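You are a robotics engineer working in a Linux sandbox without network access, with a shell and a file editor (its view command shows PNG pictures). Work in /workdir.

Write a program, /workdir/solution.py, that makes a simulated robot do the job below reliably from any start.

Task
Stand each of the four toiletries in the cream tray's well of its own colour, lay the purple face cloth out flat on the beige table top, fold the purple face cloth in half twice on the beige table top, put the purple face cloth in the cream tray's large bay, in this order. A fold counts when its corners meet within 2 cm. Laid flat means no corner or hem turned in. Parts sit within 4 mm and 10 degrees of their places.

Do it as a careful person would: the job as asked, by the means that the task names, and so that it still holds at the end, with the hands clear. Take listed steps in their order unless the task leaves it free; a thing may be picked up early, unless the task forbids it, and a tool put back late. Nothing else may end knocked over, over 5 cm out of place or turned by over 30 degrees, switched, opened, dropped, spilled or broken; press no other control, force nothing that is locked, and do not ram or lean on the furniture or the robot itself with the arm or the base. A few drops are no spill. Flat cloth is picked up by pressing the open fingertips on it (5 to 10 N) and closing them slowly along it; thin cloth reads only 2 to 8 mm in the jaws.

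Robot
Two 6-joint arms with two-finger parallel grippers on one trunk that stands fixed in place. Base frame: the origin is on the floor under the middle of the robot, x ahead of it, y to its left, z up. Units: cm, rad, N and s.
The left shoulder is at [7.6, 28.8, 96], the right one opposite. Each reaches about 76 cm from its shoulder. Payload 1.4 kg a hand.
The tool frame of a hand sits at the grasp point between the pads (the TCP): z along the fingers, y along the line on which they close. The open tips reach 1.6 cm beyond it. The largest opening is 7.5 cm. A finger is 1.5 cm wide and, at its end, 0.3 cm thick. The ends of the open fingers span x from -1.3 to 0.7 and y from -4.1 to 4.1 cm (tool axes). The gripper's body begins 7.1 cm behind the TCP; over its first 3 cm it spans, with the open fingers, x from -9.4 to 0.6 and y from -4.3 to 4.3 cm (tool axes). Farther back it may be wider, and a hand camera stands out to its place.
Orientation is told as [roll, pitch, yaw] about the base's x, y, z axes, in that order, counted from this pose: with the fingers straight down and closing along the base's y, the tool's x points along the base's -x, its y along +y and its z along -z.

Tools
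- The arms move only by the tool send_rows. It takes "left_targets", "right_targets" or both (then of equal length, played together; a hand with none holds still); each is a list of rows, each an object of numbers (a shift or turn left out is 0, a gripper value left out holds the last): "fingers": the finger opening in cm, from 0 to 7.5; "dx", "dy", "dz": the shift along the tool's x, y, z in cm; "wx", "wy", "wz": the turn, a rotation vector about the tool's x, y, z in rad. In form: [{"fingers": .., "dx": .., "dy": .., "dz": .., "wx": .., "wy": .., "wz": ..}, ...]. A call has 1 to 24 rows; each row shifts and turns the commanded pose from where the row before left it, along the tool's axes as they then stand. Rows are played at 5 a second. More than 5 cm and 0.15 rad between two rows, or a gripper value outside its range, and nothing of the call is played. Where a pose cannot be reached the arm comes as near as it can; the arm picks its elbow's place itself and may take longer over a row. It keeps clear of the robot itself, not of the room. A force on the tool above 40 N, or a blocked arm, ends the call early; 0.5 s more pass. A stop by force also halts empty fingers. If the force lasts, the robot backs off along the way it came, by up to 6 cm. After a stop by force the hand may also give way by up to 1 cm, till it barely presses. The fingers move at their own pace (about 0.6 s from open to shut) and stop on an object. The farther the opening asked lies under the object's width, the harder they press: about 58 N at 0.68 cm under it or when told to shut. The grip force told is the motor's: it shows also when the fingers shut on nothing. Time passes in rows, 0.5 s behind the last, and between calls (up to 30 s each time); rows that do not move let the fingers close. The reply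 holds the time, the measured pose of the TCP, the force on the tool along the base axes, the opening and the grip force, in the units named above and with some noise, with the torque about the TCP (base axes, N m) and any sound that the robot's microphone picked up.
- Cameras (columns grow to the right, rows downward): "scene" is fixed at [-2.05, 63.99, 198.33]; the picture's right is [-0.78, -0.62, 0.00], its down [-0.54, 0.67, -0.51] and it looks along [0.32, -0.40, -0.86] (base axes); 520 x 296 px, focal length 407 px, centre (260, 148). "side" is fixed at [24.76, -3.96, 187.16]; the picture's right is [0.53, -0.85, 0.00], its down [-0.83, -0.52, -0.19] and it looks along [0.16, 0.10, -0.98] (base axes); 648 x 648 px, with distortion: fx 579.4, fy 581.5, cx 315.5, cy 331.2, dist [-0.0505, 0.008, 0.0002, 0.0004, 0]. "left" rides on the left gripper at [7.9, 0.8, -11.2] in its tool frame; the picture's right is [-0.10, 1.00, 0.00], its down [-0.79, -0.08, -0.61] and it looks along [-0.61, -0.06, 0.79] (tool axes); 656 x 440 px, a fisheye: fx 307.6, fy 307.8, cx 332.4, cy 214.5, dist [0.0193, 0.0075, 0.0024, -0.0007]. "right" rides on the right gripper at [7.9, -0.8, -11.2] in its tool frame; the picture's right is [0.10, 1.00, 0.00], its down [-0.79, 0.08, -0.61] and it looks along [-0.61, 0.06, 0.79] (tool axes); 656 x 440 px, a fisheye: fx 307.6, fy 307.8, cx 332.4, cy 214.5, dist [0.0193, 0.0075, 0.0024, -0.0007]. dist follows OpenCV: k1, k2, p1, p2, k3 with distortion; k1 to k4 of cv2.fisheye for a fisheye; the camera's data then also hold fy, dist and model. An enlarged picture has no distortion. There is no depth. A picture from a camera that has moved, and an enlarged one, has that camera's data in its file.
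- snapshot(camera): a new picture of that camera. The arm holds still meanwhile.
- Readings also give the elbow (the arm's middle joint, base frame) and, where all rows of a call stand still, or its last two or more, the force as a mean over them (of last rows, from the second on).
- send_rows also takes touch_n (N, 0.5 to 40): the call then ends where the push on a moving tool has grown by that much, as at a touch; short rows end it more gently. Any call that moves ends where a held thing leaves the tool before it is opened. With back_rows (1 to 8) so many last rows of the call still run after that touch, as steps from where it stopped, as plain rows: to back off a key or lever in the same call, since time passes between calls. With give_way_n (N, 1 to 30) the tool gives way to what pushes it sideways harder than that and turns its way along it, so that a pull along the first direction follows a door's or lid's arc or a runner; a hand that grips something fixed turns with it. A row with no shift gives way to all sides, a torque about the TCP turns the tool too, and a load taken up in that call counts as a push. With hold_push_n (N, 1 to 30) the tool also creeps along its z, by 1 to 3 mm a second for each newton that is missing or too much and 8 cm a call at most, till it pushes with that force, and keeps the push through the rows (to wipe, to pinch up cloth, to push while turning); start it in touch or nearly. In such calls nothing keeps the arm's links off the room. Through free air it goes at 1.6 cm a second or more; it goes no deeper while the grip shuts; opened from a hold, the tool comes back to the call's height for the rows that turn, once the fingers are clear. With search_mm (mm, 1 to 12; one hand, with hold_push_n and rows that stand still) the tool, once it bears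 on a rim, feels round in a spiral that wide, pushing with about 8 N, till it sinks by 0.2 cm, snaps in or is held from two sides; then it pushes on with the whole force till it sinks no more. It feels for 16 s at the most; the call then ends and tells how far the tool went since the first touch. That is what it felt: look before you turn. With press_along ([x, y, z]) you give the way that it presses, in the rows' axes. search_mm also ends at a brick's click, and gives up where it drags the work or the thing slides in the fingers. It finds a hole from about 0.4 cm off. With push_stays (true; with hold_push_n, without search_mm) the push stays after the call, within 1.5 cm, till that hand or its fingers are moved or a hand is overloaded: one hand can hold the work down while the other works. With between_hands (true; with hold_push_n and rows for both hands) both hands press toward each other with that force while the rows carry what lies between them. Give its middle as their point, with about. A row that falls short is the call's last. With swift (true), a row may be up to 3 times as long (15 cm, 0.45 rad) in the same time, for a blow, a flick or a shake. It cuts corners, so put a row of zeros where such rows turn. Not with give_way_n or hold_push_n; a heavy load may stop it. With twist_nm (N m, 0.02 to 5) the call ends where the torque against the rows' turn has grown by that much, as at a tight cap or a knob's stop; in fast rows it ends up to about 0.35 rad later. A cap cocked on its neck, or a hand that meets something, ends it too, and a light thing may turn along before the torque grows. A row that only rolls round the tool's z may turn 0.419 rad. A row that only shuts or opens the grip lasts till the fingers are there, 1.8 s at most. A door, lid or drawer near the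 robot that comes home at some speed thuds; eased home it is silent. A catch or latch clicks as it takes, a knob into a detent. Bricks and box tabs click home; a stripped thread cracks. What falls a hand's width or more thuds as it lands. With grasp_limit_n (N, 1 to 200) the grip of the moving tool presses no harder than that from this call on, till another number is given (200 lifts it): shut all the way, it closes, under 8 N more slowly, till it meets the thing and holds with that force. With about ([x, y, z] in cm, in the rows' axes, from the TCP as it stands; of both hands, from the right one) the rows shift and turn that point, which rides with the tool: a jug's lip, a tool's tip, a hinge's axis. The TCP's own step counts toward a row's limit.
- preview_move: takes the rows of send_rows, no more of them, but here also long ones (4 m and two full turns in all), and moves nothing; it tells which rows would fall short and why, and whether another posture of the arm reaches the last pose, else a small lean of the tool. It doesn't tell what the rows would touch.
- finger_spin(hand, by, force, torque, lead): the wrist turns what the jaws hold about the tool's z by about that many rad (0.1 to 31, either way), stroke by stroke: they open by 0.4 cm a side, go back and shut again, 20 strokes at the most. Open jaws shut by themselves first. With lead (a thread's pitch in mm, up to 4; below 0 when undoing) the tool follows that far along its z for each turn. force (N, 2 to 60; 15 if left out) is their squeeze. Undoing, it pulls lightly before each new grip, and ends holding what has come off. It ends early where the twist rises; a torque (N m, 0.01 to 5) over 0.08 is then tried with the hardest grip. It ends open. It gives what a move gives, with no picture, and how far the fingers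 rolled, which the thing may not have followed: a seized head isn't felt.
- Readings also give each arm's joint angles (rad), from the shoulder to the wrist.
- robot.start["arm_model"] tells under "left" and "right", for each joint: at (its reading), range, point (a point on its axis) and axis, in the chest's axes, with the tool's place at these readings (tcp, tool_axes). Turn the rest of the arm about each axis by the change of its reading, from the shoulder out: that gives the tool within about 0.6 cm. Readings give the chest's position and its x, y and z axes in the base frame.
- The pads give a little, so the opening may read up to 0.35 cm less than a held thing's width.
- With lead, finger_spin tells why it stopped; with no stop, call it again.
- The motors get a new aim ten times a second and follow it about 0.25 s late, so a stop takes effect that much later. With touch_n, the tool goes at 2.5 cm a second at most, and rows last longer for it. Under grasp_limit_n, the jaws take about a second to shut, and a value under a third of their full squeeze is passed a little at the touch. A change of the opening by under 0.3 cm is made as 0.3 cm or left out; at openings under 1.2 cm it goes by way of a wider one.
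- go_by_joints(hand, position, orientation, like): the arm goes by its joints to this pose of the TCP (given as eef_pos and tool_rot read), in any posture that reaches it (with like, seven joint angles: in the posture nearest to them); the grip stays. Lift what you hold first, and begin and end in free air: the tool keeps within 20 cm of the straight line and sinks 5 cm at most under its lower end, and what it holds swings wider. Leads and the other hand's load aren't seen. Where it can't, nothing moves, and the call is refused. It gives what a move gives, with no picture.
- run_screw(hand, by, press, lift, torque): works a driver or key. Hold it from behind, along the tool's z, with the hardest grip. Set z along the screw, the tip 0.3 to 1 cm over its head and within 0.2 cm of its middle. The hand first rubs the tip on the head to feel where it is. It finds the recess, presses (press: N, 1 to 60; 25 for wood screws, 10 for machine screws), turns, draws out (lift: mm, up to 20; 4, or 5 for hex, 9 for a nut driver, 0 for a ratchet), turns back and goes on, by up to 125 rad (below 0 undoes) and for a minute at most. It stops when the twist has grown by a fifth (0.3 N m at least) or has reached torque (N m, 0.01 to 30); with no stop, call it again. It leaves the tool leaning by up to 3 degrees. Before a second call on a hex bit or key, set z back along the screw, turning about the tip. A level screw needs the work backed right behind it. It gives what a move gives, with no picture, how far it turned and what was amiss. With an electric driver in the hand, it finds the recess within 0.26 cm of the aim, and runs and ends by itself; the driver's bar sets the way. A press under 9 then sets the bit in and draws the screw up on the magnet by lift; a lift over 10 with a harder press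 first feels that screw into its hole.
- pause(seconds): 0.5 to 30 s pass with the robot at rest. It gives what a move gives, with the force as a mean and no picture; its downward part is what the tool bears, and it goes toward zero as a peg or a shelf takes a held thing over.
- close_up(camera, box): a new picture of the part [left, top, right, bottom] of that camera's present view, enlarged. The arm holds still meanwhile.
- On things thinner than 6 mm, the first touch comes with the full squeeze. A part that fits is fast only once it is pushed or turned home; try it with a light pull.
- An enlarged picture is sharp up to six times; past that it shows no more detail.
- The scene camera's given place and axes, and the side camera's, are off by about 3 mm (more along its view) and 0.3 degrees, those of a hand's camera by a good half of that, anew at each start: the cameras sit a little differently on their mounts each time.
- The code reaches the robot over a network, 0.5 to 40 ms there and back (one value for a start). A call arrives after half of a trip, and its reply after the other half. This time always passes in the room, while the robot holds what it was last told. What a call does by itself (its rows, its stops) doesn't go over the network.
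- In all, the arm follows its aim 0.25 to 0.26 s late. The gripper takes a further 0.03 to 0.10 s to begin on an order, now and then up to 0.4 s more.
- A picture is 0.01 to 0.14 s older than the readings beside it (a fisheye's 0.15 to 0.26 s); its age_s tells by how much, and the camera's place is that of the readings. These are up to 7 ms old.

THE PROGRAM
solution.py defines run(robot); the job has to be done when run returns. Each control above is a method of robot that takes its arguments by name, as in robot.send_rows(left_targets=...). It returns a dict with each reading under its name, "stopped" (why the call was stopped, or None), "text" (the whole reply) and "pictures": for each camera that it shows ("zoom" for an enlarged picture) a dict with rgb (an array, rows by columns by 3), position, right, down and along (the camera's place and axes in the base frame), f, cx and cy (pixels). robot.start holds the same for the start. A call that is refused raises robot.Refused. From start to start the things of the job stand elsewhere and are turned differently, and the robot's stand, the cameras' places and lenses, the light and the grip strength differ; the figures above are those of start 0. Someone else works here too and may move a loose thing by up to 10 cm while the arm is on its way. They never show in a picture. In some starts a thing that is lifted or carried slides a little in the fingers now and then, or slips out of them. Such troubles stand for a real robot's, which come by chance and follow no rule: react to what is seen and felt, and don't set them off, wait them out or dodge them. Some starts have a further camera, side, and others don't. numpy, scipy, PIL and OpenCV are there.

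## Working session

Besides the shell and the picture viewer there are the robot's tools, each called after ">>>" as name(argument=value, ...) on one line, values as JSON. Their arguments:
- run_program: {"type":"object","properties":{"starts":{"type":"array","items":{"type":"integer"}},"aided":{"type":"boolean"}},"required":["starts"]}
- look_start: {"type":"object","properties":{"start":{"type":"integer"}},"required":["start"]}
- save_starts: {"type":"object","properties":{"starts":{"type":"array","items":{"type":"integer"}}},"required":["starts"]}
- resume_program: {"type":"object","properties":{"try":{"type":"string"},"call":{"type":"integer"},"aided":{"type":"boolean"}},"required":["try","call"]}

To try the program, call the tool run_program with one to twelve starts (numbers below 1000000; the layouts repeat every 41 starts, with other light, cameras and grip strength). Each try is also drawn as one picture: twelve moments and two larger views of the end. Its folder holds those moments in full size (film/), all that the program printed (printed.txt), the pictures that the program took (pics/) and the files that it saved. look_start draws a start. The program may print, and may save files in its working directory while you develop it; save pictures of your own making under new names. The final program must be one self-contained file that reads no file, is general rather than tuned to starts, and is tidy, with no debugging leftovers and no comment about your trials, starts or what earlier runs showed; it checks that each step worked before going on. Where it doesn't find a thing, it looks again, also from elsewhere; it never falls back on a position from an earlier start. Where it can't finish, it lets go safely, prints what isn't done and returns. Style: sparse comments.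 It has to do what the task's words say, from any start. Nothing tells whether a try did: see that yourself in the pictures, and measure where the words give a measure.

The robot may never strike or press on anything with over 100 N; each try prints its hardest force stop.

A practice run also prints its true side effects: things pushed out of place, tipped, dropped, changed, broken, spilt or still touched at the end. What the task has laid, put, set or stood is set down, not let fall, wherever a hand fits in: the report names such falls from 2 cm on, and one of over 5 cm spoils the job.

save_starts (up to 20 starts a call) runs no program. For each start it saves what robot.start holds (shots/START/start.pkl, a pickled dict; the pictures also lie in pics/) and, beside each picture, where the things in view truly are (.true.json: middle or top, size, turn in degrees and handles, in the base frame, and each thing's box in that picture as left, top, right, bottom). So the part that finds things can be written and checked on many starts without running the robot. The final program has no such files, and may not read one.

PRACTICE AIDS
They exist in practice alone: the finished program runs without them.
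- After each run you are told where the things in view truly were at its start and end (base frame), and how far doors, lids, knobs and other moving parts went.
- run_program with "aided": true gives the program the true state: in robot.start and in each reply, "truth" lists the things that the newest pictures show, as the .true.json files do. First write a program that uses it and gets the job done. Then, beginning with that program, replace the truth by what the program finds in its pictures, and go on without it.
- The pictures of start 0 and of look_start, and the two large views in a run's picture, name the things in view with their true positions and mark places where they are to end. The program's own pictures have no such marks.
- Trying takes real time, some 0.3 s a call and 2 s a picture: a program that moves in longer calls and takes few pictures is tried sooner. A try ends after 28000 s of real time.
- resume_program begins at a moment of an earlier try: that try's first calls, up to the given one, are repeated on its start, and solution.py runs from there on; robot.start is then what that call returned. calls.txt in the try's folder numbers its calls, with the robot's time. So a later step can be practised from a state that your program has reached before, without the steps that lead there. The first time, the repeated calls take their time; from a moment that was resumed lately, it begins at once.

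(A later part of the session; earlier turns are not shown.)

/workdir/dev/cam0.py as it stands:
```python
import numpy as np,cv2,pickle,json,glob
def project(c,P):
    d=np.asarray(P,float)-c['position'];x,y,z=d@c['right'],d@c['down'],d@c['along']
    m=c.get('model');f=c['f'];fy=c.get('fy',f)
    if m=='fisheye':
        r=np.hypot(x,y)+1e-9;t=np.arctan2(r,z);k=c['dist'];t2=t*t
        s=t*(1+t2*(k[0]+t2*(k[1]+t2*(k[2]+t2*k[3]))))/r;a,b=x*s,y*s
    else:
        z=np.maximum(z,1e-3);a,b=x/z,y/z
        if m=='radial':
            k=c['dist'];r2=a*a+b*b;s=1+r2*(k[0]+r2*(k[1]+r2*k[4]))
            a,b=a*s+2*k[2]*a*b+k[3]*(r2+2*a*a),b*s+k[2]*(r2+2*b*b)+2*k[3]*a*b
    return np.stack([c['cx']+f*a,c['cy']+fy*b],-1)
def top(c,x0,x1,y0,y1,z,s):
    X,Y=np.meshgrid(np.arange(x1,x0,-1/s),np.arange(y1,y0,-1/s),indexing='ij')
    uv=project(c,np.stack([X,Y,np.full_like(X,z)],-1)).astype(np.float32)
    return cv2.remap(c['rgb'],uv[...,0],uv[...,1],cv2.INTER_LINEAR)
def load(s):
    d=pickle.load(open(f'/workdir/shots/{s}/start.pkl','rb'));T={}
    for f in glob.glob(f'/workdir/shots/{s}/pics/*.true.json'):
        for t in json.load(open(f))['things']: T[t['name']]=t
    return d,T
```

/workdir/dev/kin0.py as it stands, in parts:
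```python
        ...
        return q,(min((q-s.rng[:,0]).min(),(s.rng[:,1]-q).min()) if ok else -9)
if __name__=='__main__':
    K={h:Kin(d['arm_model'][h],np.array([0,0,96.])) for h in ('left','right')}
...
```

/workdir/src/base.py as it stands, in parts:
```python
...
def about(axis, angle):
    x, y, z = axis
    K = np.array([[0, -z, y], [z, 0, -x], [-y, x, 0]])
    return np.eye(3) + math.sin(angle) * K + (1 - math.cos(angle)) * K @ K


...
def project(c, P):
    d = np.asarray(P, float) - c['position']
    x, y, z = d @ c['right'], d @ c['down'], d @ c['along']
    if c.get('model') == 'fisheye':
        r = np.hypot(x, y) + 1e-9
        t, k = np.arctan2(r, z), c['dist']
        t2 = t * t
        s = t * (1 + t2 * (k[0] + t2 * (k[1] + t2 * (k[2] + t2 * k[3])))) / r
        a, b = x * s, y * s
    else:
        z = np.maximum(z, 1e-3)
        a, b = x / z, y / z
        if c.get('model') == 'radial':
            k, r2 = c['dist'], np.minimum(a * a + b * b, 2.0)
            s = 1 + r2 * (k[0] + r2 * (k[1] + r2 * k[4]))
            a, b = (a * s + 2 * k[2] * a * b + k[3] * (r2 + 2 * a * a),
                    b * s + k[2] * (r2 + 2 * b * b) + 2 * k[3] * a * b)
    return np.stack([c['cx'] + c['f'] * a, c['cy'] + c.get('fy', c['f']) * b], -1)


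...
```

>>> run_program(starts=[4,6], aided=true)

```text
start 4: the program ran to its end; ended at 26 s after 38 calls; force stops 0; side effects: none; picture: runs/005_start4/film.png
truly, at the start (base frame, cm): cream shower kit tray middle [42.3, 38.4, 75.7], turned -169.0 degrees; shower gel bottle middle [38.1, -24.3, 79.8], turned -95.0 degrees; shampoo bottle middle [38.8, -16.4, 79.3], turned -95.0 degrees; hand cream jar middle [30.8, -15.6, 76.9], turned -95.0 degrees; deodorant stick middle [30.1, -23.6, 78.1], turned -95.0 degrees; purple face cloth middle [67.0, -20.5, 75.9], its own corners [[66.6, -19.5, 74.3], [76.6, -12.9, 74.3], [65.5, -32.1, 74.3], [52.7, -18.3, 74.4]], 35% lying open; beige table top top [59.5, 28.0, 74.0], turned -90.0 degrees; cream tray's large bay top [46.6, 39.2, 74.4], turned -169.0 degrees; red toiletry tray middle [34.4, -20.0, 74.6], turned -95.0 degrees; glass cleaner spray middle [42.8, -49.0, 99.0], turned -6.0 degrees; sanitiser trigger middle [52.4, -47.8, 108.2], turned to -0.0 degrees (shut 0.0, open 20.0)
truly, at the end (base frame, cm): cream shower kit tray middle [42.3, 38.4, 75.7], turned -169.0 degrees; shower gel bottle middle [38.1, -24.3, 79.8], turned -95.0 degrees; shampoo bottle middle [38.8, -16.4, 79.3], turned -95.0 degrees; hand cream jar middle [30.8, -15.6, 76.9], turned -95.0 degrees; deodorant stick middle [30.1, -23.6, 78.1], turned -95.0 degrees; purple face cloth middle [67.0, -20.5, 75.9], its own corners [[66.6, -19.5, 74.3], [76.6, -12.9, 74.3], [65.5, -32.1, 74.3], [52.7, -18.3, 74.4]], 35% lying open; beige table top top [59.5, 28.0, 74.0], turned -90.0 degrees; cream tray's large bay top [46.6, 39.2, 74.4], turned -169.0 degrees; glass cleaner trigger middle [39.4, -48.6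, 108.2], turned to -0.0 degrees (shut 0.0, open 20.0); sanitiser trigger middle [52.4, -47.8, 108.2], turned to -0.0 degrees (shut 0.0, open 20.0); glass cleaner spray middle [42.8, -49.0, 99.0], turned -6.0 degrees; red toiletry tray middle [34.4, -20.0, 74.6], turned -95.0 degrees; sanitiser spray middle [55.8, -48.1, 99.0], turned -5.0 degrees; bathroom cleaner trigger middle [65.4, -46.7, 108.2], turned to -0.0 degrees (shut 0.0, open 20.0); leaflet middle [76.8, 45.3, 87.3], turned -83.0 degrees; degreaser trigger middle [53.0, -57.6, 108.2], turned to -0.0 degrees (shut 0.0, open 20.0)
truly, parts that move: sanitiser trigger turns from 0 (shut) to 20 (open) degrees: -0 at the start, -0 to -0 on the way, -0 at the end; bathroom cleaner trigger turns from 0 (shut) to 20 (open) degrees: -0 at the start, -0 to -0 on the way, -0 at the end; degreaser trigger turns from 0 (shut) to 20 (open) degrees: -0 at the start, -0 to -0 on the way, -0 at the end; glass cleaner trigger turns from 0 (shut) to 20 (open) degrees: -0 at the start, -0 to -0 on the way, -0 at the end; descaler trigger turns from 0 (shut) to 20 (open) degrees: -0 at the start, -0 to -0 on the way, -0 at the end
.5 36.6 98. ] err [ 0.02 -0.04 -0.08] [0.27 0.41 0.21] F [ 0.7  0.2 -1.9] fk [-0.02 -0.04  0.03] 6.3 10
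right aim [ 42.4 -20.  100. ] err [-0.32 -0.22  0.13] [0.22 0.12 0.31] F [-2.8 -1.7 -1.6] fk [-0.03 -0.01 -0.03] 6.3 13
left aim [32.5 36.6 98. ] err [ 0.14 -0.05  0.14] [0.31 0.18 0.03] F [ 0.7 -0.9  0.8] fk [-0.01  0.   -0.02] 7.8 17
right aim [ 34.4 -20.  100. ] err [ 0.   -0.12  0.03] [ 0.22 -0.11  0.18] F [-0.8 -2.6 -0.8] fk [-0.01  0.    0.01] 7.8 19
left aim [40.5 36.6 90. ] err [-0.02  0.01  0.07] [-0.11  0.   -0.11] F [-2.3 -1.   0. ] fk [ 0.01 -0.01  0.02] 9.6 25
right aim [ 42.4 -20.   92. ] err [-0.16  0.05  0.26] [ 0.11  0.06 -0.  ] F [-2.4 -1.5 -0.2] fk [0.02 0.05 0.07] 9.6 27
left aim [40.5 36.6 90. ] err [ 0.06 -0.04 -0.17] [-0.17  0.38 -0.12] F [1.8 0.5 0. ] fk [-0.02  0.01 -0.01] 11.5 32
right aim [ 42.4 -20.   92. ] err [-0.03 -0.08 -0.15] [ 0.02  0.24 -0.12] F [1.8 0.  0.4] fk [ 0.03 -0.01  0.04] 11.5 35
left aim [40.5 36.6 90. ] err [-0.12  0.06 -0.14] [-0.21  0.55  0.3 ] F [2.1 0.5 0.6] fk [ 0.01 -0.02  0.01] 14.3 42
right aim [ 42.4 -20.   92. ] err [-0.01  0.02 -0.17] [-0.04  0.4   0.18] F [ 0.7  1.  -0.7] fk [0.02 0.02 0.  ] 14.3 45
left aim [40.5 36.6 92. ] err [-0.06  0.16 -0.1 ] [-0.05  0.28  0.3 ] F [ 1.7  1.3 -0.1] fk [-0.   -0.03 -0.01] 16.2 50
right aim [ 42.4 -20.   94. ] err [ 0.13  0.05 -0.2 ] [-0.02  0.11  0.19] F [ 2.4  0.3 -0.3] fk [ 0.02 -0.03  0.02] 16.2 53
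left aim [40.5 44.6 92. ] err [-0.11 -0.09  0.03] [-0.    0.16 -0.29] F [-0.2 -0.4 -1.1] fk [-0.04  0.04  0.03] 19.2 60
right aim [ 42.4 -12.   94. ] err [-0.07 -0.06  0.07] [-0.23 -0.13 -0.18] F [-2.  -1.1  0.6] fk [ 0.01 -0.    0.07] 19.2 63
left aim [40.5 28.6 92. ] err [-0.09  0.14  0.06] [ 0.28 -0.18  0.19] F [0.5 1.1 0.8] fk [-0.03 -0.02 -0.05] 21.1 69
right aim [ 42.4 -28.   94. ] err [0.05 0.33 0.18] [ 0.5  -0.41 -0.09] F [0.2 1.4 1.5] fk [ 0.03 -0.01  0.05] 21.1 71
left aim [ 47.5  36.6 100. ] err [-0.22 -0.15 -0.08] [-0.    0.    0.11] F [-3.9 -0.4 -1.5] fk [0.   0.03 0.02] 22.6 77
right aim [ 49.4 -20.  102. ] err [-0.16  0.16  0.1 ] [ 0.11 -0.11  0.04] F [-3.4 -1.9 -2. ] fk [0.02 0.04 0.02] 22.6 79
left aim [ 37.5  36.6 106. ] err [-0.07 -0.02  0.14] [ 0.25 -0.31  0.26] F [4.3 1.  4.7] fk [0.02 0.03 0.06] 24.0 84
right aim [ 39.4 -20.  108. ] err [0.18 0.17 0.21] [ 0.25 -0.19  0.43] F [-0.6 -1.2  0. ] fk [ 0.03 -0.04 -0.01] 24.0 86
left aim [40.5 36.6 98. ] err [-0.08  0.13  0.04] [-0.29 -0.06 -0.11] F [-2.3  0.2 -0.8] fk [-0.01  0.01  0.03] 25.7 90

start 6: the program ran to its end; ended at 24 s after 30 calls; force stops 0; side effects: none; picture: runs/005_start6/film.png
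truly, at the start (base frame, cm): cream shower kit tray middle [43.0, 37.5, 75.7], turned -79.0 degrees; shower gel bottle middle [40.8, -32.5, 79.8], turned -90.0 degrees; shampoo bottle middle [40.9, -24.5, 79.3], turned -90.0 degrees; hand cream jar middle [32.9, -24.4, 76.9], turned -90.0 degrees; deodorant stick middle [32.8, -32.4, 78.1], turned -90.0 degrees; purple face cloth middle [61.6, -26.5, 75.9], its own corners [[61.2, -25.7, 74.2], [68.8, -16.4, 74.3], [60.4, -35.8, 74.3], [46.8, -27.6, 74.4]], 36% lying open; beige table top top [59.5, 18.0, 74.0], turned -90.0 degrees; cream tray's large bay top [42.2, 41.7, 74.4], turned -79.0 degrees; glass cleaner trigger middle [39.4, -58.6, 108.2], turned to -0.0 degrees (shut 0.0, open 20.0); glass cleaner spray middle [42.8, -59.0, 99.0], turned -6.0 degrees; descaler trigger middle [40.1, -69.2, 108.2], turned to -0.0 degrees (shut 0.0, open 20.0); descaler spray middle [43.4, -68.5, 99.0], turned 13.0 degrees; sanitiser trigger middle [52.4, -57.8, 108.2], turned to -0.0 degrees (shut 0.0, open 20.0); sanitiser spray middle [55.8, -58.1, 99.0], turned -5.0 degrees; red toiletry tray middle [36.9, -28.5, 74.6], turned -90.0 degrees; degreaser trigger middle [53.0, -67.6, 108.2], turned to -0.0 degrees (shut 0.0, open 20.0)
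truly, at the end (base frame, cm): cream shower kit tray middle [43.0, 37.5, 75.7], turned -79.0 degrees; shower gel bottle middle [40.8, -32.5, 79.8], turned -90.0 degrees; shampoo bottle middle [40.9, -24.5, 79.3], turned -90.0 degrees; hand cream jar middle [32.9, -24.4, 76.9], turned -90.0 degrees; deodorant stick middle [32.8, -32.4, 78.1], turned -90.0 degrees; purple face cloth middle [61.6, -26.5, 75.9], its own corners [[61.2, -25.7, 74.2], [68.8, -16.4, 74.3], [60.4, -35.8, 74.3], [46.8, -27.6, 74.4]], 36% lying open; beige table top top [59.5, 18.0, 74.0], turned -90.0 degrees; cream tray's large bay top [42.2, 41.7, 74.4], turned -79.0 degrees; glass cleaner trigger middle [39.4, -58.6, 108.2], turned to -0.0 degrees (shut 0.0, open 20.0); sanitiser trigger middle [52.4, -57.8, 108.2], turned to -0.0 degrees (shut 0.0, open 20.0); glass cleaner spray middle [42.8, -59.0, 99.0], turned -6.0 degrees; leaflet middle [74.4, 28.7, 87.3], turned -87.0 degrees; red toiletry tray middle [36.9, -28.5, 74.6], turned -90.0 degrees; sanitiser spray middle [55.8, -58.1, 99.0], turned -5.0 degrees; bathroom cleaner trigger middle [65.4, -56.7, 108.2], turned to -0.0 degrees (shut 0.0, open 20.0); degreaser trigger middle [53.0, -67.6, 108.2], turned to -0.0 degrees (shut 0.0, open 20.0)
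truly, parts that move: glass cleaner trigger turns from 0 (shut) to 20 (open) degrees: -0 at the start, -0 to -0 on the way, -0 at the end; descaler trigger turns from 0 (shut) to 20 (open) degrees: -0 at the start, -0 to -0 on the way, -0 at the end; sanitiser trigger turns from 0 (shut) to 20 (open) degrees: -0 at the start, -0 to -0 on the way, -0 at the end; degreaser trigger turns from 0 (shut) to 20 (open) degrees: -0 at the start, -0 to -0 on the way, -0 at the end; bathroom cleaner trigger turns from 0 (shut) to 20 (open) degrees: -0 at the start, -0 to -0 on the way, -0 at the end
left aim [52.9 27.7 98. ] err [0.01 0.03 0.27] [ 0.11 -0.28 -0.08] F [-4.3  0.2 -1.2] fk [-0.01  0.01  0.05] 4.4 5
right aim [ 44.8 -28.4 100. ] err [ 0.01 -0.16  0.02] [ 0.27 -0.17  0.21] F [ 3.6 -0.2  1.9] fk [ 0.03 -0.02  0.02] 4.4 7
left aim [44.9 27.7 98. ] err [ 0.09 -0.07  0.04] [-0.    0.01  0.23] F [ 2.7 -0.5  1.5] fk [0.04 0.03 0.04] 5.8 12
right aim [ 36.8 -28.4 100. ] err [ 0.1  -0.12 -0.08] [-0.    0.01  0.11] F [0.3 0.  1.1] fk [ 0.04 -0.01 -0.03] 5.8 15
right aim [ 44.8 -28.4  92. ] err [-0.03  0.06  0.14] [-0.11 -0.17 -0.  ] F [5.9 0.  1.1] fk [ 0.01 -0.01  0.01] 7.7 20
right aim [ 44.8 -28.4  92. ] err [-0.04 -0.01 -0.09] [ 0.01  0.16 -0.18] F [ 9.2 -0.1  1.9] fk [-0.   -0.01 -0.01] 9.7 27
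right aim [ 44.8 -28.4  92. ] err [-0.05  0.14 -0.13] [-0.1   0.23  0.41] F [-7.7  0.8 -2.4] fk [-0.02 -0.03  0.01] 12.5 34
left aim [52.9 27.7 92. ] err [ 0.03 -0.05  0.23] [-0.04 -0.41  0.19] F [-3.4  0.3 -1.3] fk [ 0.02 -0.03  0.07] 15.6 42
right aim [ 44.8 -28.4  94. ] err [-0.03  0.1  -0.23] [0.12 0.31 0.42] F [ 1.9 -0.7  0.4] fk [-0.01  0.    0.02] 15.6 45
left aim [52.9 35.7 92. ] err [-0.05 -0.07 -0.04] [ 0.11  0.22 -0.14] F [-7.2 -0.3 -1.5] fk [-0.03 -0.01  0.02] 18.7 53
right aim [ 44.8 -20.5  94. ] err [-0.09 -0.02  0.  ] [-0.22  0.22 -0.23] F [-2.  -0.4 -0.4] fk [-0.03 -0.02 -0.02] 18.7 56
left aim [52.9 19.7 92. ] err [-0.08  0.29  0.18] [ 0.39 -0.18 -0.01] F [1.5 0.4 0.8] fk [-0.    0.01  0.03] 20.6 62
right aim [ 44.8 -36.4  94. ] err [-0.02  0.1   0.12] [ 0.28 -0.13 -0.1 ] F [-1.3  0.  -0.4] fk [-0.02 -0.01  0.05] 20.6 65
right aim [ 51.8 -28.4 102. ] err [ 0.05 -0.3  -0.09] [ 0.11 -0.28  0.04] F [-4.  -1.  -4.3] fk [-0.01 -0.01 -0.01] 22.1 70
left aim [ 49.9  27.7 106. ] err [-0.08 -0.13 -0.11] [-0.1   0.26 -0.06] F [8.2 0.9 3.7] fk [ 0.01  0.02 -0.01] 23.7 76
right aim [ 41.8 -28.4 108. ] err [-0.09 -0.13 -0.04] [ 0.1   0.21 -0.06] F [2.1 0.7 2. ] fk [0.02 0.01 0.02] 23.7 78
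```

```bash
cd /workdir; ls -la runs/*
```

```text
runs/004_start0:
total 1160
drwxr-xr-x 4 agent agent    4096 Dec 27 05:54 .
drwxr-xr-x 5 agent agent    4096 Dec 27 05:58 ..
-rw-r--r-- 1 agent agent     212 Jan  1  1970 calls.txt
drwxr-xr-x 2 agent agent    4096 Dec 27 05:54 film
-rw-r--r-- 1 agent agent 1148470 Jan  1  1970 film.png
drwxr-xr-x 2 agent agent    4096 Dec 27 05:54 pics
-rw-r--r-- 1 agent agent   11882 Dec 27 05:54 printed.txt
-rw-r--r-- 1 agent agent    1833 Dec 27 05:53 solution.py

runs/005_start4:
total 26960
drwxr-xr-x 4 agent agent     4096 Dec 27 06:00 .
drwxr-xr-x 5 agent agent     4096 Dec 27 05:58 ..
-rw-r--r-- 1 agent agent      711 Jan  1  1970 calls.txt
drwxr-xr-x 2 agent agent     4096 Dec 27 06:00 film
-rw-r--r-- 1 agent agent  1202642 Jan  1  1970 film.png
-rw-r--r-- 1 agent agent 26369185 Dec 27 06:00 log.pkl
drwxr-xr-x 2 agent agent     4096 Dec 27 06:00 pics
-rw-r--r-- 1 agent agent     2627 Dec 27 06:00 printed.txt
-rw-r--r-- 1 agent agent     7557 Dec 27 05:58 solution.py

runs/005_start6:
total 21960
drwxr-xr-x 4 agent agent     4096 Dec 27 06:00 .
drwxr-xr-x 5 agent agent     4096 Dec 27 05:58 ..
-rw-r--r-- 1 agent agent      558 Jan  1  1970 calls.txt
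drwxr-xr-x 2 agent agent     4096 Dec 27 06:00 film
-rw-r--r-- 1 agent agent  1297867 Jan  1  1970 film.png
-rw-r--r-- 1 agent agent 21155599 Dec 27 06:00 log.pkl
drwxr-xr-x 2 agent agent     4096 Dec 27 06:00 pics
-rw-r--r-- 1 agent agent     1928 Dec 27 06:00 printed.txt
-rw-r--r-- 1 agent agent     7557 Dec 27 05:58 solution.py
```

```bash
cd /workdir; stat -c '%y %n' runs/005*/log.pkl runs/005*/solution.py; df -h /workdir | tail -1; cat > dev/sheet.py <<'E'
import sys,cv2,numpy as np,glob
def sheet(ims,cols,out,sc=1,labels=None):
    ims=[cv2.resize(i,None,fx=sc,fy=sc,interpolation=cv2.INTER_AREA) if sc!=1 else i.copy() for i in ims]
    H=max(i.shape[0] for i in ims);W=max(i.shape[1] for i in ims)
    o=np.zeros((H*((len(ims)+cols-1)//cols),W*cols,3),np.uint8)
    for k,i in enumerate(ims):
        if labels: cv2.putText(i,str(labels[k]),(3,14),0,0.5,(0,255,255),1)
        o[k//cols*H:k//cols*H+i.shape[0],k%cols*W:k%cols*W+i.shape[1]]=i
    cv2.imwrite(out,o)
if __name__=='__main__':
    cols,sc=int(sys.argv[1]),float(sys.argv[2]);fs=sys.argv[3:]
    sheet([cv2.imread(f) for f in fs],cols,'/workdir/view/m.png',sc,[f.split('/')[-1][:-4] for f in fs])
E
python3 dev/sheet.py 3 0.95 runs/005_start4/pics/*zoom.png runs/005_start6/pics/*zoom.png; cp view/m.png view/m1.png;  python3 dev/sheet.py 4 0.7 runs/005_start4/pics/*left.png runs/005_start4/pics/0[12]*right.png
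```

```text
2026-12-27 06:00:30.791376671 +0000 runs/005_start4/log.pkl
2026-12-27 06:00:16.298473815 +0000 runs/005_start6/log.pkl
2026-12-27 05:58:48.157323174 +0000 runs/005_start4/solution.py
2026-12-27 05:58:46.426994026 +0000 runs/005_start6/solution.py
/dev/vda        252G  1.8G   80G   3% /
```

View /workdir/view/m1.png

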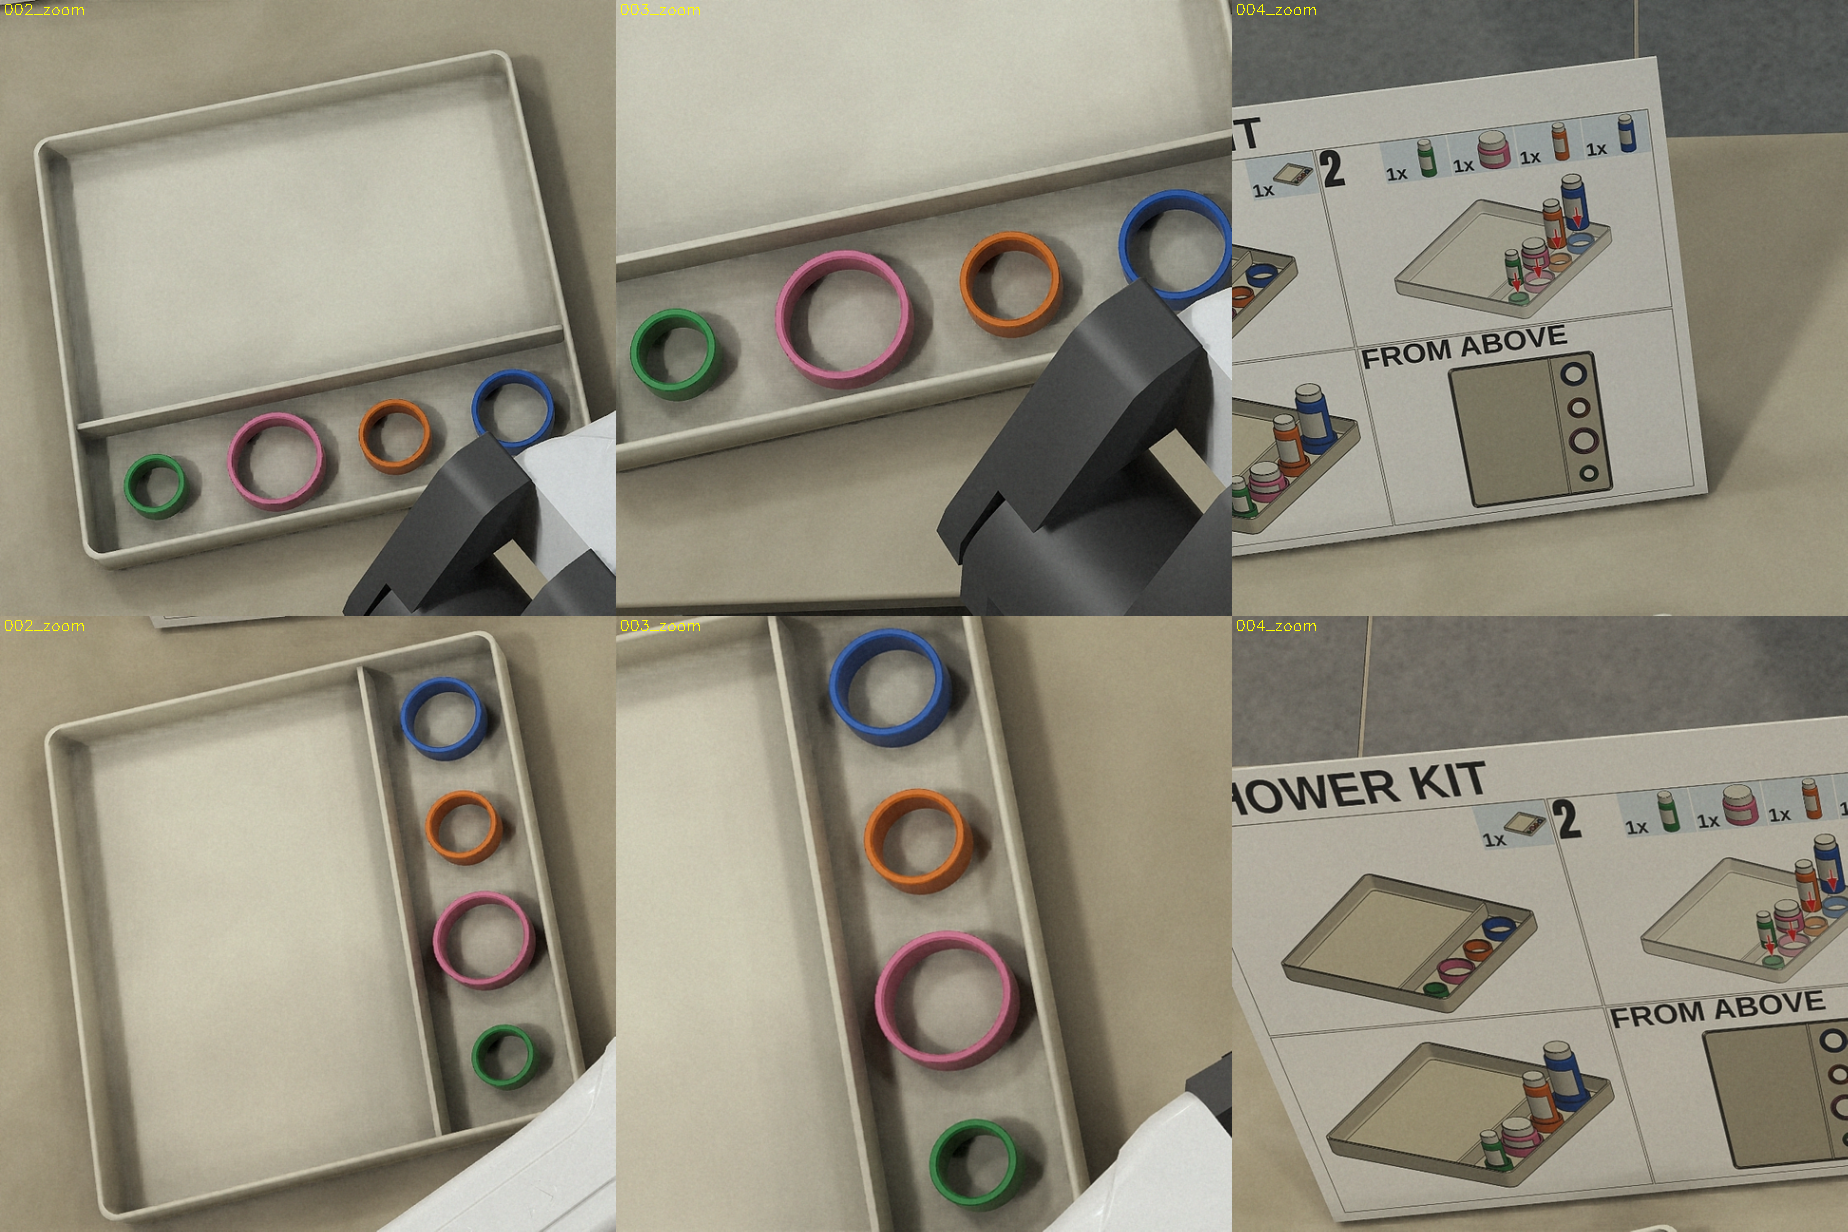

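View /workdir/view/m.png

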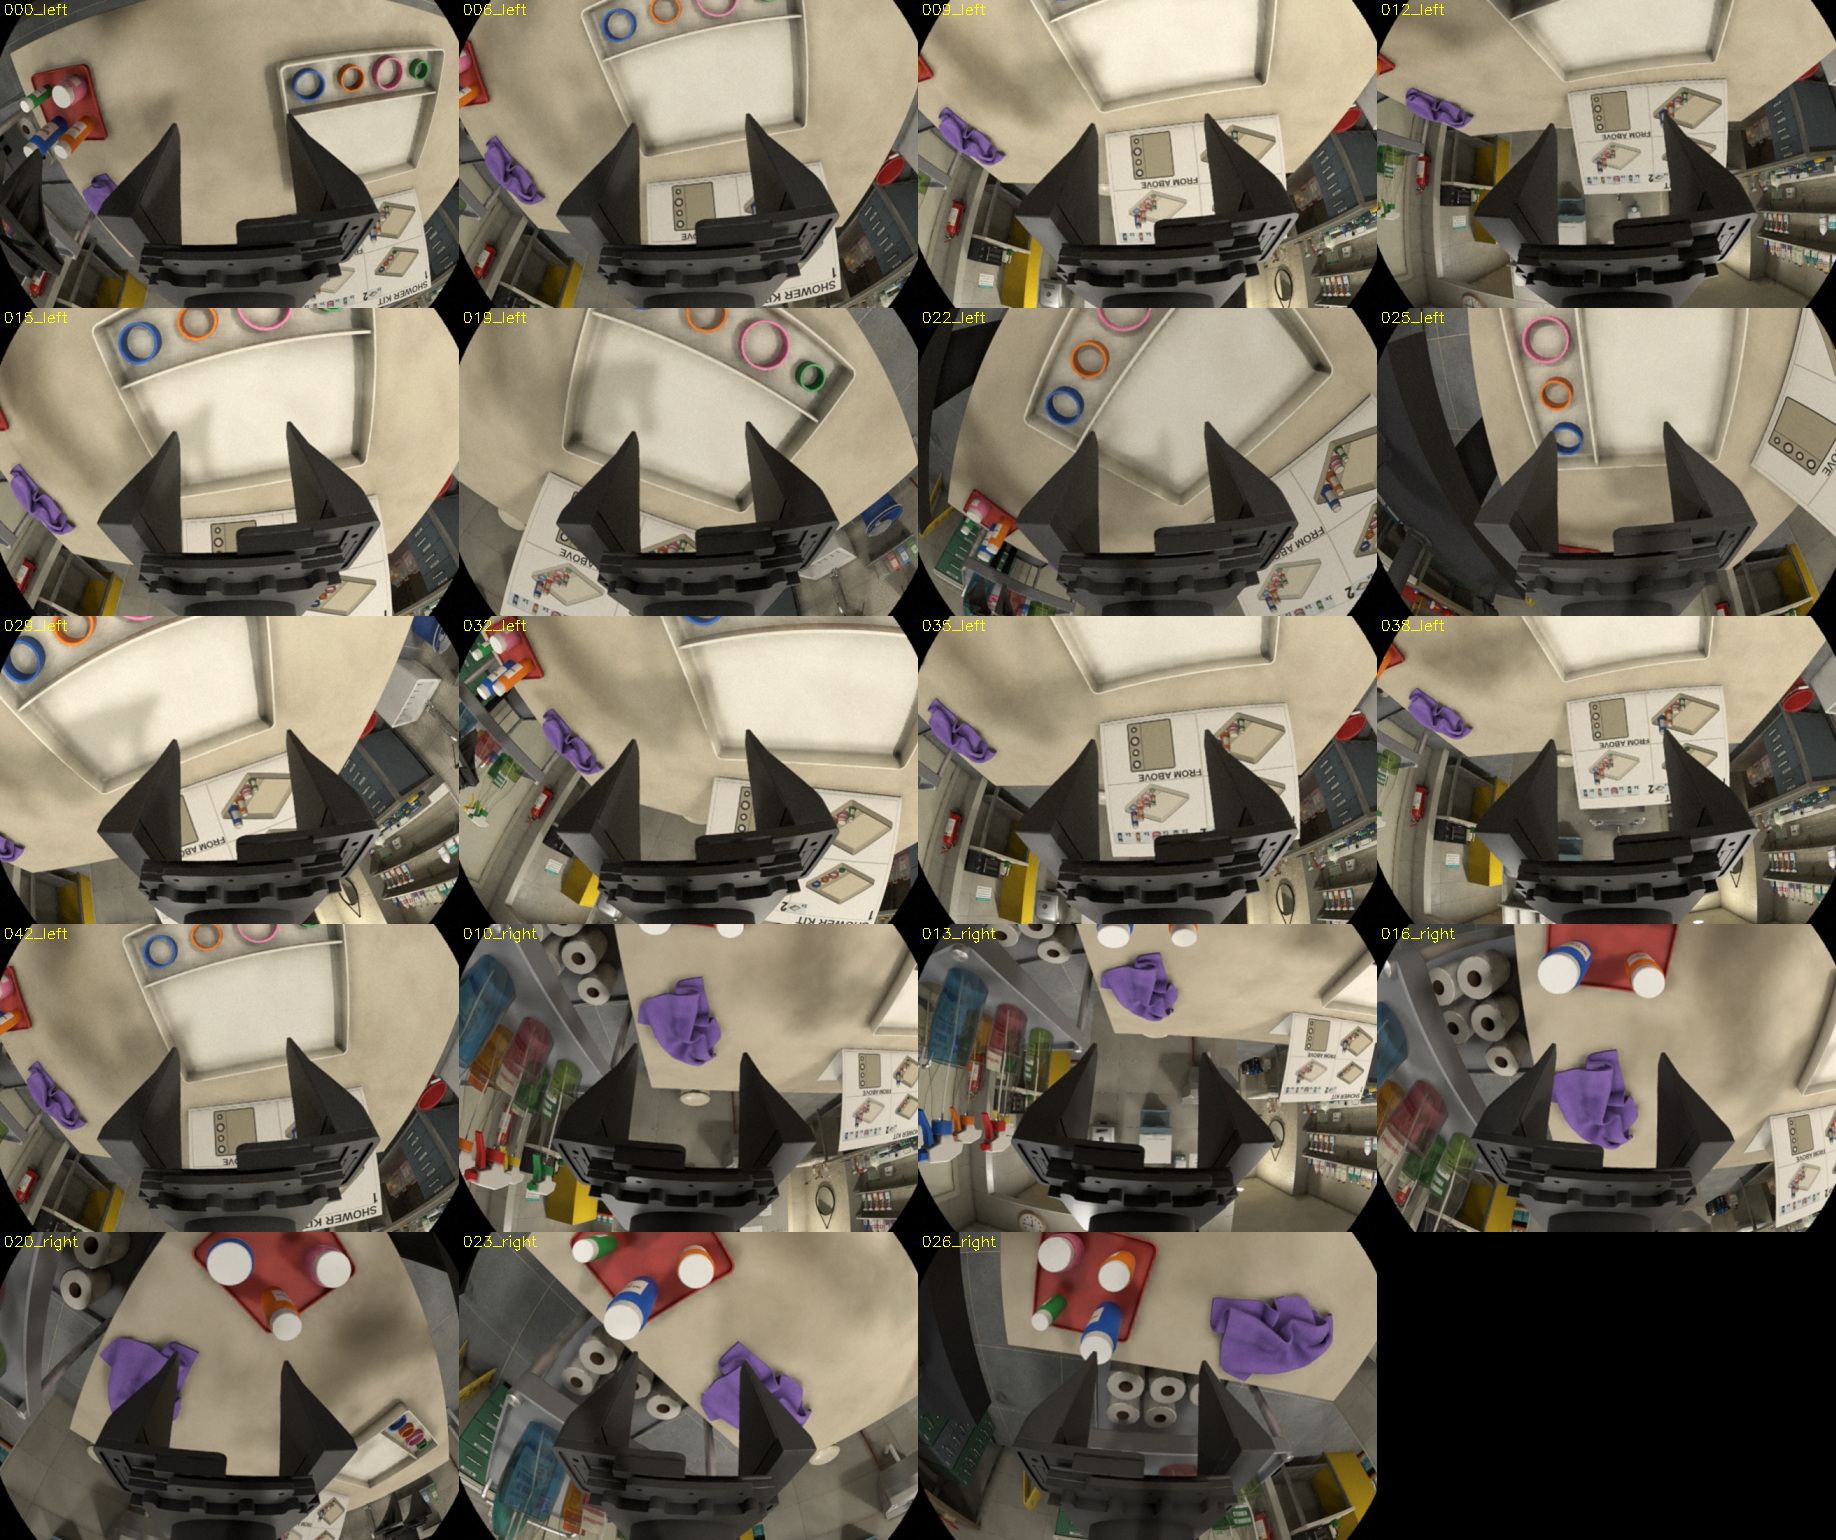

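```bash
cd /workdir; cat >> src/base.py <<'E'


def rays(c, uv):
    uv = np.asarray(uv, float)
    a, b = (uv[..., 0] - c['cx']) / c['f'], (uv[..., 1] - c['cy']) / c.get('fy', c['f'])
    z = np.ones_like(a)
    if c.get('model') == 'fisheye':
        r, k = np.hypot(a, b) + 1e-9, c['dist']
        t = r
        for _ in range(5):
            t2 = t * t
            t = r / (1 + t2 * (k[0] + t2 * (k[1] + t2 * (k[2] + t2 * k[3]))))
        a, b, z = a * np.sin(t) / r, b * np.sin(t) / r, np.cos(t)
    elif c.get('model') == 'radial':
        k, a0, b0 = c['dist'], a, b
        for _ in range(5):
            r2 = a * a + b * b
            s = 1 + r2 * (k[0] + r2 * (k[1] + r2 * k[4]))
            a, b = ((a0 - 2 * k[2] * a * b - k[3] * (r2 + 2 * a * a)) / s,
                    (b0 - k[2] * (r2 + 2 * b * b) - 2 * k[3] * a * b) / s)
    d = a[..., None] * c['right'] + b[..., None] * c['down'] + z[..., None] * c['along']
    return d / np.linalg.norm(d, axis=-1, keepdims=True)


def on_plane(origin, d, z):
    return origin[:2] + d[..., :2] * ((z - origin[2]) / np.minimum(d[..., 2], -0.02))[..., None]
E
cat > dev/ringfit.py <<'E'
import sys,pickle;sys.path[:0]=['src','dev']
from base import *
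from cam0 import load
HUE=dict(blue=(200,245,.45),green=(100,170,.4),orange=(10,34,.6),pink=(310,352,.33))
def masks(rgb):
    hsv=cv2.cvtColor(cv2.GaussianBlur(rgb,(0,0),0.7).astype(np.float32)/255,cv2.COLOR_RGB2HSV)
    return {n:(hsv[...,0]>a)&(hsv[...,0]<b)&(hsv[...,1]>s)&(hsv[...,2]>0.08) for n,(a,b,s) in HUE.items()}
def outline(m,up=1):
    cs,h=cv2.findContours(m.astype(np.uint8),cv2.RETR_CCOMP,cv2.CHAIN_APPROX_NONE)
    return cs,h
def edgepts(m):
    a=np.argwhere(m[:,1:]!=m[:,:-1])[:,::-1]+[.5,0];b=np.argwhere(m[1:]!=m[:-1])[:,::-1]+[0,.5]
    return np.r_[a,b]
def ringres(o,d,c,ri,ro,z0,z1):
    A=on_plane(o,d,z1)-c;B=on_plane(o,d,z0)-c;e=B-A
    t=np.clip(-(A*e).sum(1)/((e*e).sum(1)+1e-9),0,1)
    out=np.linalg.norm(A+t[:,None]*e,axis=1)-ro
    inn=ri-np.maximum(np.linalg.norm(A,axis=1),np.linalg.norm(B,axis=1))
    return np.maximum(out,inn)
if __name__=='__main__':
  for run in ('005_start4','005_start6'):
    L=pickle.load(open(f'runs/{run}/log.pkl','rb'));T={t['name']:t for t in L['start']['truth']}
    tr=T['cream shower kit tray'];yaw=np.radians(tr['yaw']);Rz=about((0,0,1),yaw)[:2,:2]
    for k in (0,1):
        c=L['log'][k]['pic']
        for n,m in masks(c['rgb']).items():
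            lab,nn=ndimage.label(m);m=lab==1+np.argmax(ndimage.sum(m,lab,range(1,nn+1)))
            d=rays(c,edgepts(m)+0.5);c0=on_plane(c['position'],d,75.5).mean(0)
            r=least_squares(lambda x:ringres(c['position'],d,x[:2],x[2],x[3],74.4,x[4]),[*c0,2,2.4,76.2],loss='cauchy',f_scale=.05)
            print(run,k,n,(Rz.T@(r.x[:2]-tr['centre'][:2])).round(2),r.x[2:].round(2),np.median(abs(r.fun)).round(3))
E
python3 dev/ringfit.py
```

```text
005_start4 0 blue [ 9.19 11.44] [ 2.23  2.62 74.62] 0.021
005_start4 0 green [  9.01 -11.64] [ 1.91  2.4  74.4 ] 0.048
005_start4 0 orange [9.49 3.81] [ 1.87  2.22 75.78] 0.029
005_start4 0 pink [ 9.1  -3.93] [ 2.61  3.03 74.54] 0.029
005_start4 1 blue [ 9.17 11.43] [ 2.24  2.62 74.61] 0.016
005_start4 1 green [  9.   -11.65] [ 1.92  2.34 75.54] 0.307
005_start4 1 orange [9.55 3.81] [ 1.88  2.22 76.02] 0.025
005_start4 1 pink [ 9.08 -3.93] [ 2.57  2.63 74.48] 0.34
005_start6 0 blue [ 9.96 12.35] [ 2.24  2.61 74.74] 0.034
005_start6 0 green [  9.84 -10.67] [ 1.9   2.34 74.4 ] 0.062
005_start6 0 orange [10.17  4.22] [ 1.88  2.21 75.99] 0.019
005_start6 0 pink [ 9.84 -2.95] [ 2.62  3.03 74.33] 0.025
005_start6 1 blue [ 9.93 12.4 ] [ 2.24  2.61 74.65] 0.022
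005_start6 1 green [  9.81 -10.65] [ 1.91  1.91 72.55] 0.03
005_start6 1 orange [10.17  4.2 ] [ 1.88  2.22 76.06] 0.017
005_start6 1 pink [ 9.85 -2.94] [ 2.6   2.65 75.57] 0.05
```

```bash
cd /workdir; cat > dev/t.py <<'E'
import sys,pickle;sys.path[:0]=['src','dev']
from ringfit import *
from sheet import sheet
ims=[]
for run in ('005_start4','005_start6'):
    L=pickle.load(open(f'runs/{run}/log.pkl','rb'))
    c=L['log'][1]['pic'];im=c['rgb'][:,:,::-1].copy()
    for n,m in masks(c['rgb']).items():
        e=m^ndimage.binary_erosion(m);im[e]=(0,255,255)
    ims.append(im);print(c['position'],c['f'])
sheet(ims,2,'view/m.png',1.4)
E
python3 dev/t.py
```

```text
[ -8.36  18.77 213.31] 3340.7
[ 12.39  -1.02 188.66] 2769.3
```

View /workdir/view/m.png

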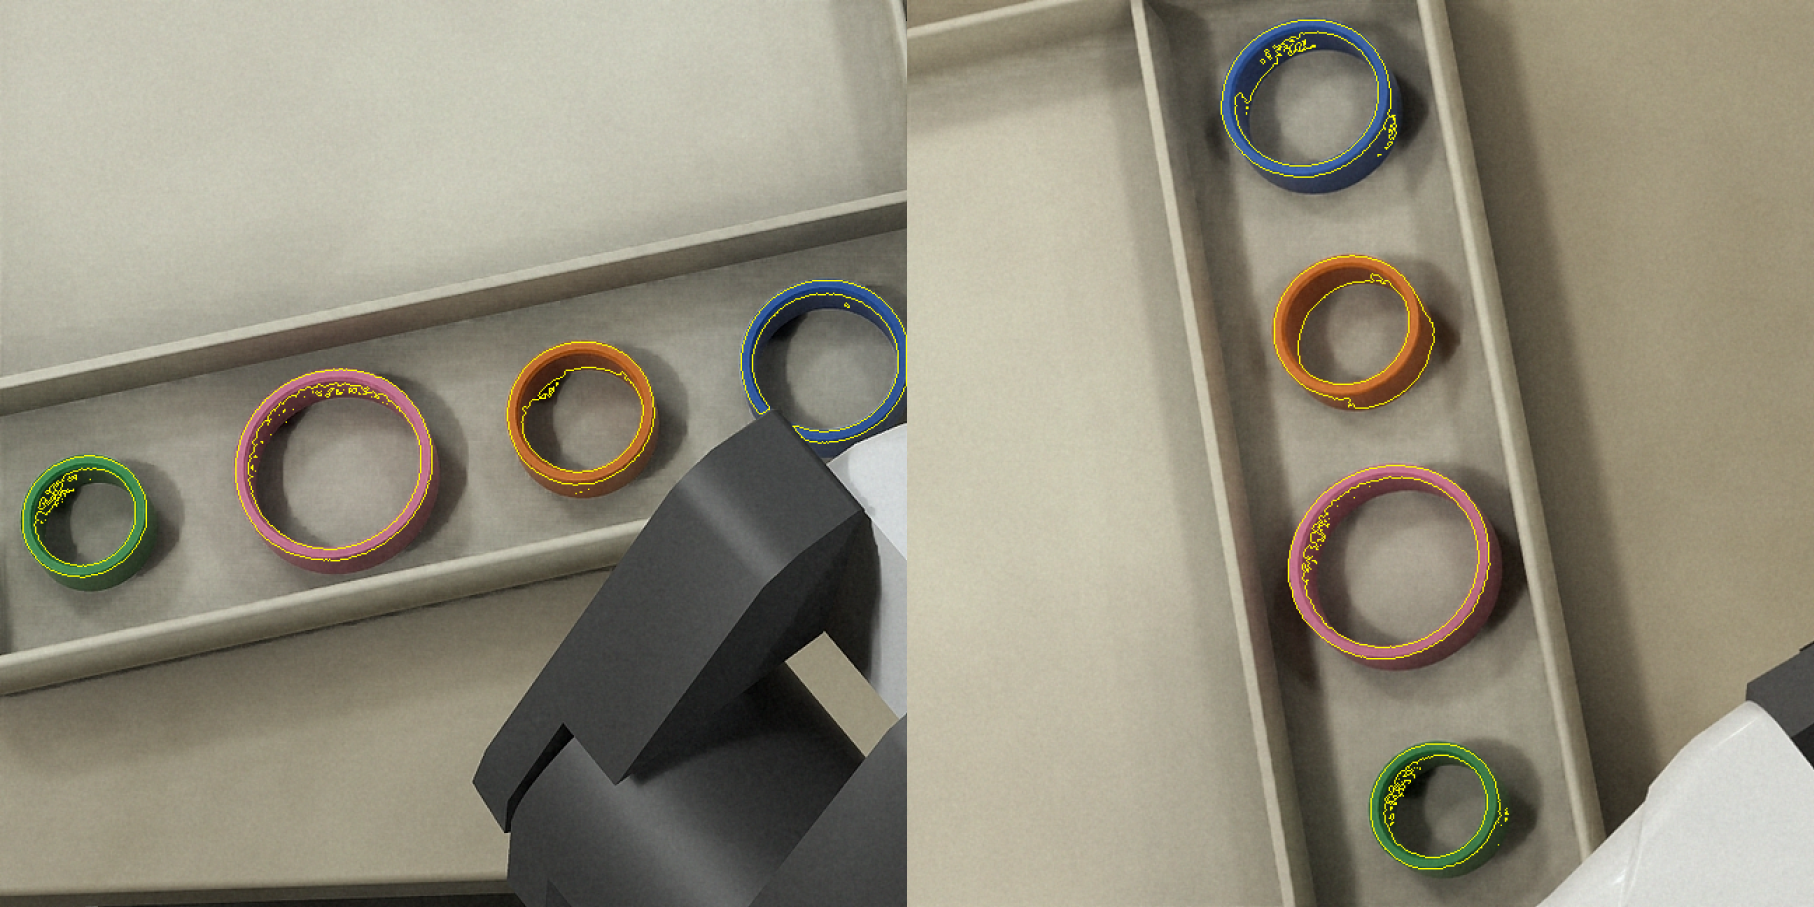

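```bash
cd /workdir; cat > dev/t.py <<'E'
import sys,pickle;sys.path[:0]=['src','dev']
from ringfit import *
from sheet import sheet
ims=[]
for run in ('005_start4','005_start6'):
    L=pickle.load(open(f'runs/{run}/log.pkl','rb'));T={t['name']:t for t in L['start']['truth']}
    tr=T['cream shower kit tray'];Rz=about((0,0,1),np.radians(tr['yaw']))
    c=L['log'][0]['pic'];g=np.arange(-18,18,.04)
    X,Y=np.meshgrid(g,g)
    P=np.stack([X,Y,X*0],-1)@Rz.T+[*tr['centre'][:2],77.5]
    uv=(project(c,P)-.5).astype(np.float32);im=cv2.remap(c['rgb'],uv[...,0],uv[...,1],cv2.INTER_CUBIC)
    ims.append(im[:,:,::-1]);G=im.mean(2)
    for nm,pr in (('x@y=0',G[430:470].mean(0)),('y@x=-4',G[:,330:370].mean(1))):
        dp=ndimage.gaussian_filter1d(pr,1,order=1);i=[k for k in range(1,len(dp)-1) if abs(dp[k])>2.5 and abs(dp[k])>=abs(dp[k-1]) and abs(dp[k])>abs(dp[k+1])]
        print(run,nm,[(round(g[k],2).item(),round(dp[k])) for k in i])
sheet(ims,2,'view/m.png',1)
E
python3 dev/t.py
```

```text
005_start4 x@y=0 [(-14.88, 26), (-14.56, -12), (-13.24, 3), (-13.0, 3), (5.2, 10), (5.56, -31), (6.28, -3), (6.4, 12), (13.76, 18), (14.04, -15), (14.4, -4), (14.64, -4), (15.08, 4)]
005_start4 y@x=-4 [(-16.04, -3), (-15.92, 28), (-15.56, -18), (-15.08, -4), (-13.68, 10), (15.44, -3), (15.56, 3), (15.76, 12), (16.08, -37), (17.92, 3)]
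005_start6 x@y=0 [(-14.24, 24), (-13.92, -14), (-11.52, 6), (5.72, 18), (6.04, -25), (6.44, -3), (6.64, -6), (7.88, 9), (14.16, -3), (14.32, 18), (14.6, -15), (14.8, -5), (15.08, -18), (17.04, 4)]
005_start6 y@x=-4 [(-15.88, 6), (-15.72, 4), (-15.52, 16), (-15.24, -9), (14.68, -3), (16.04, 12), (16.36, -25)]
```

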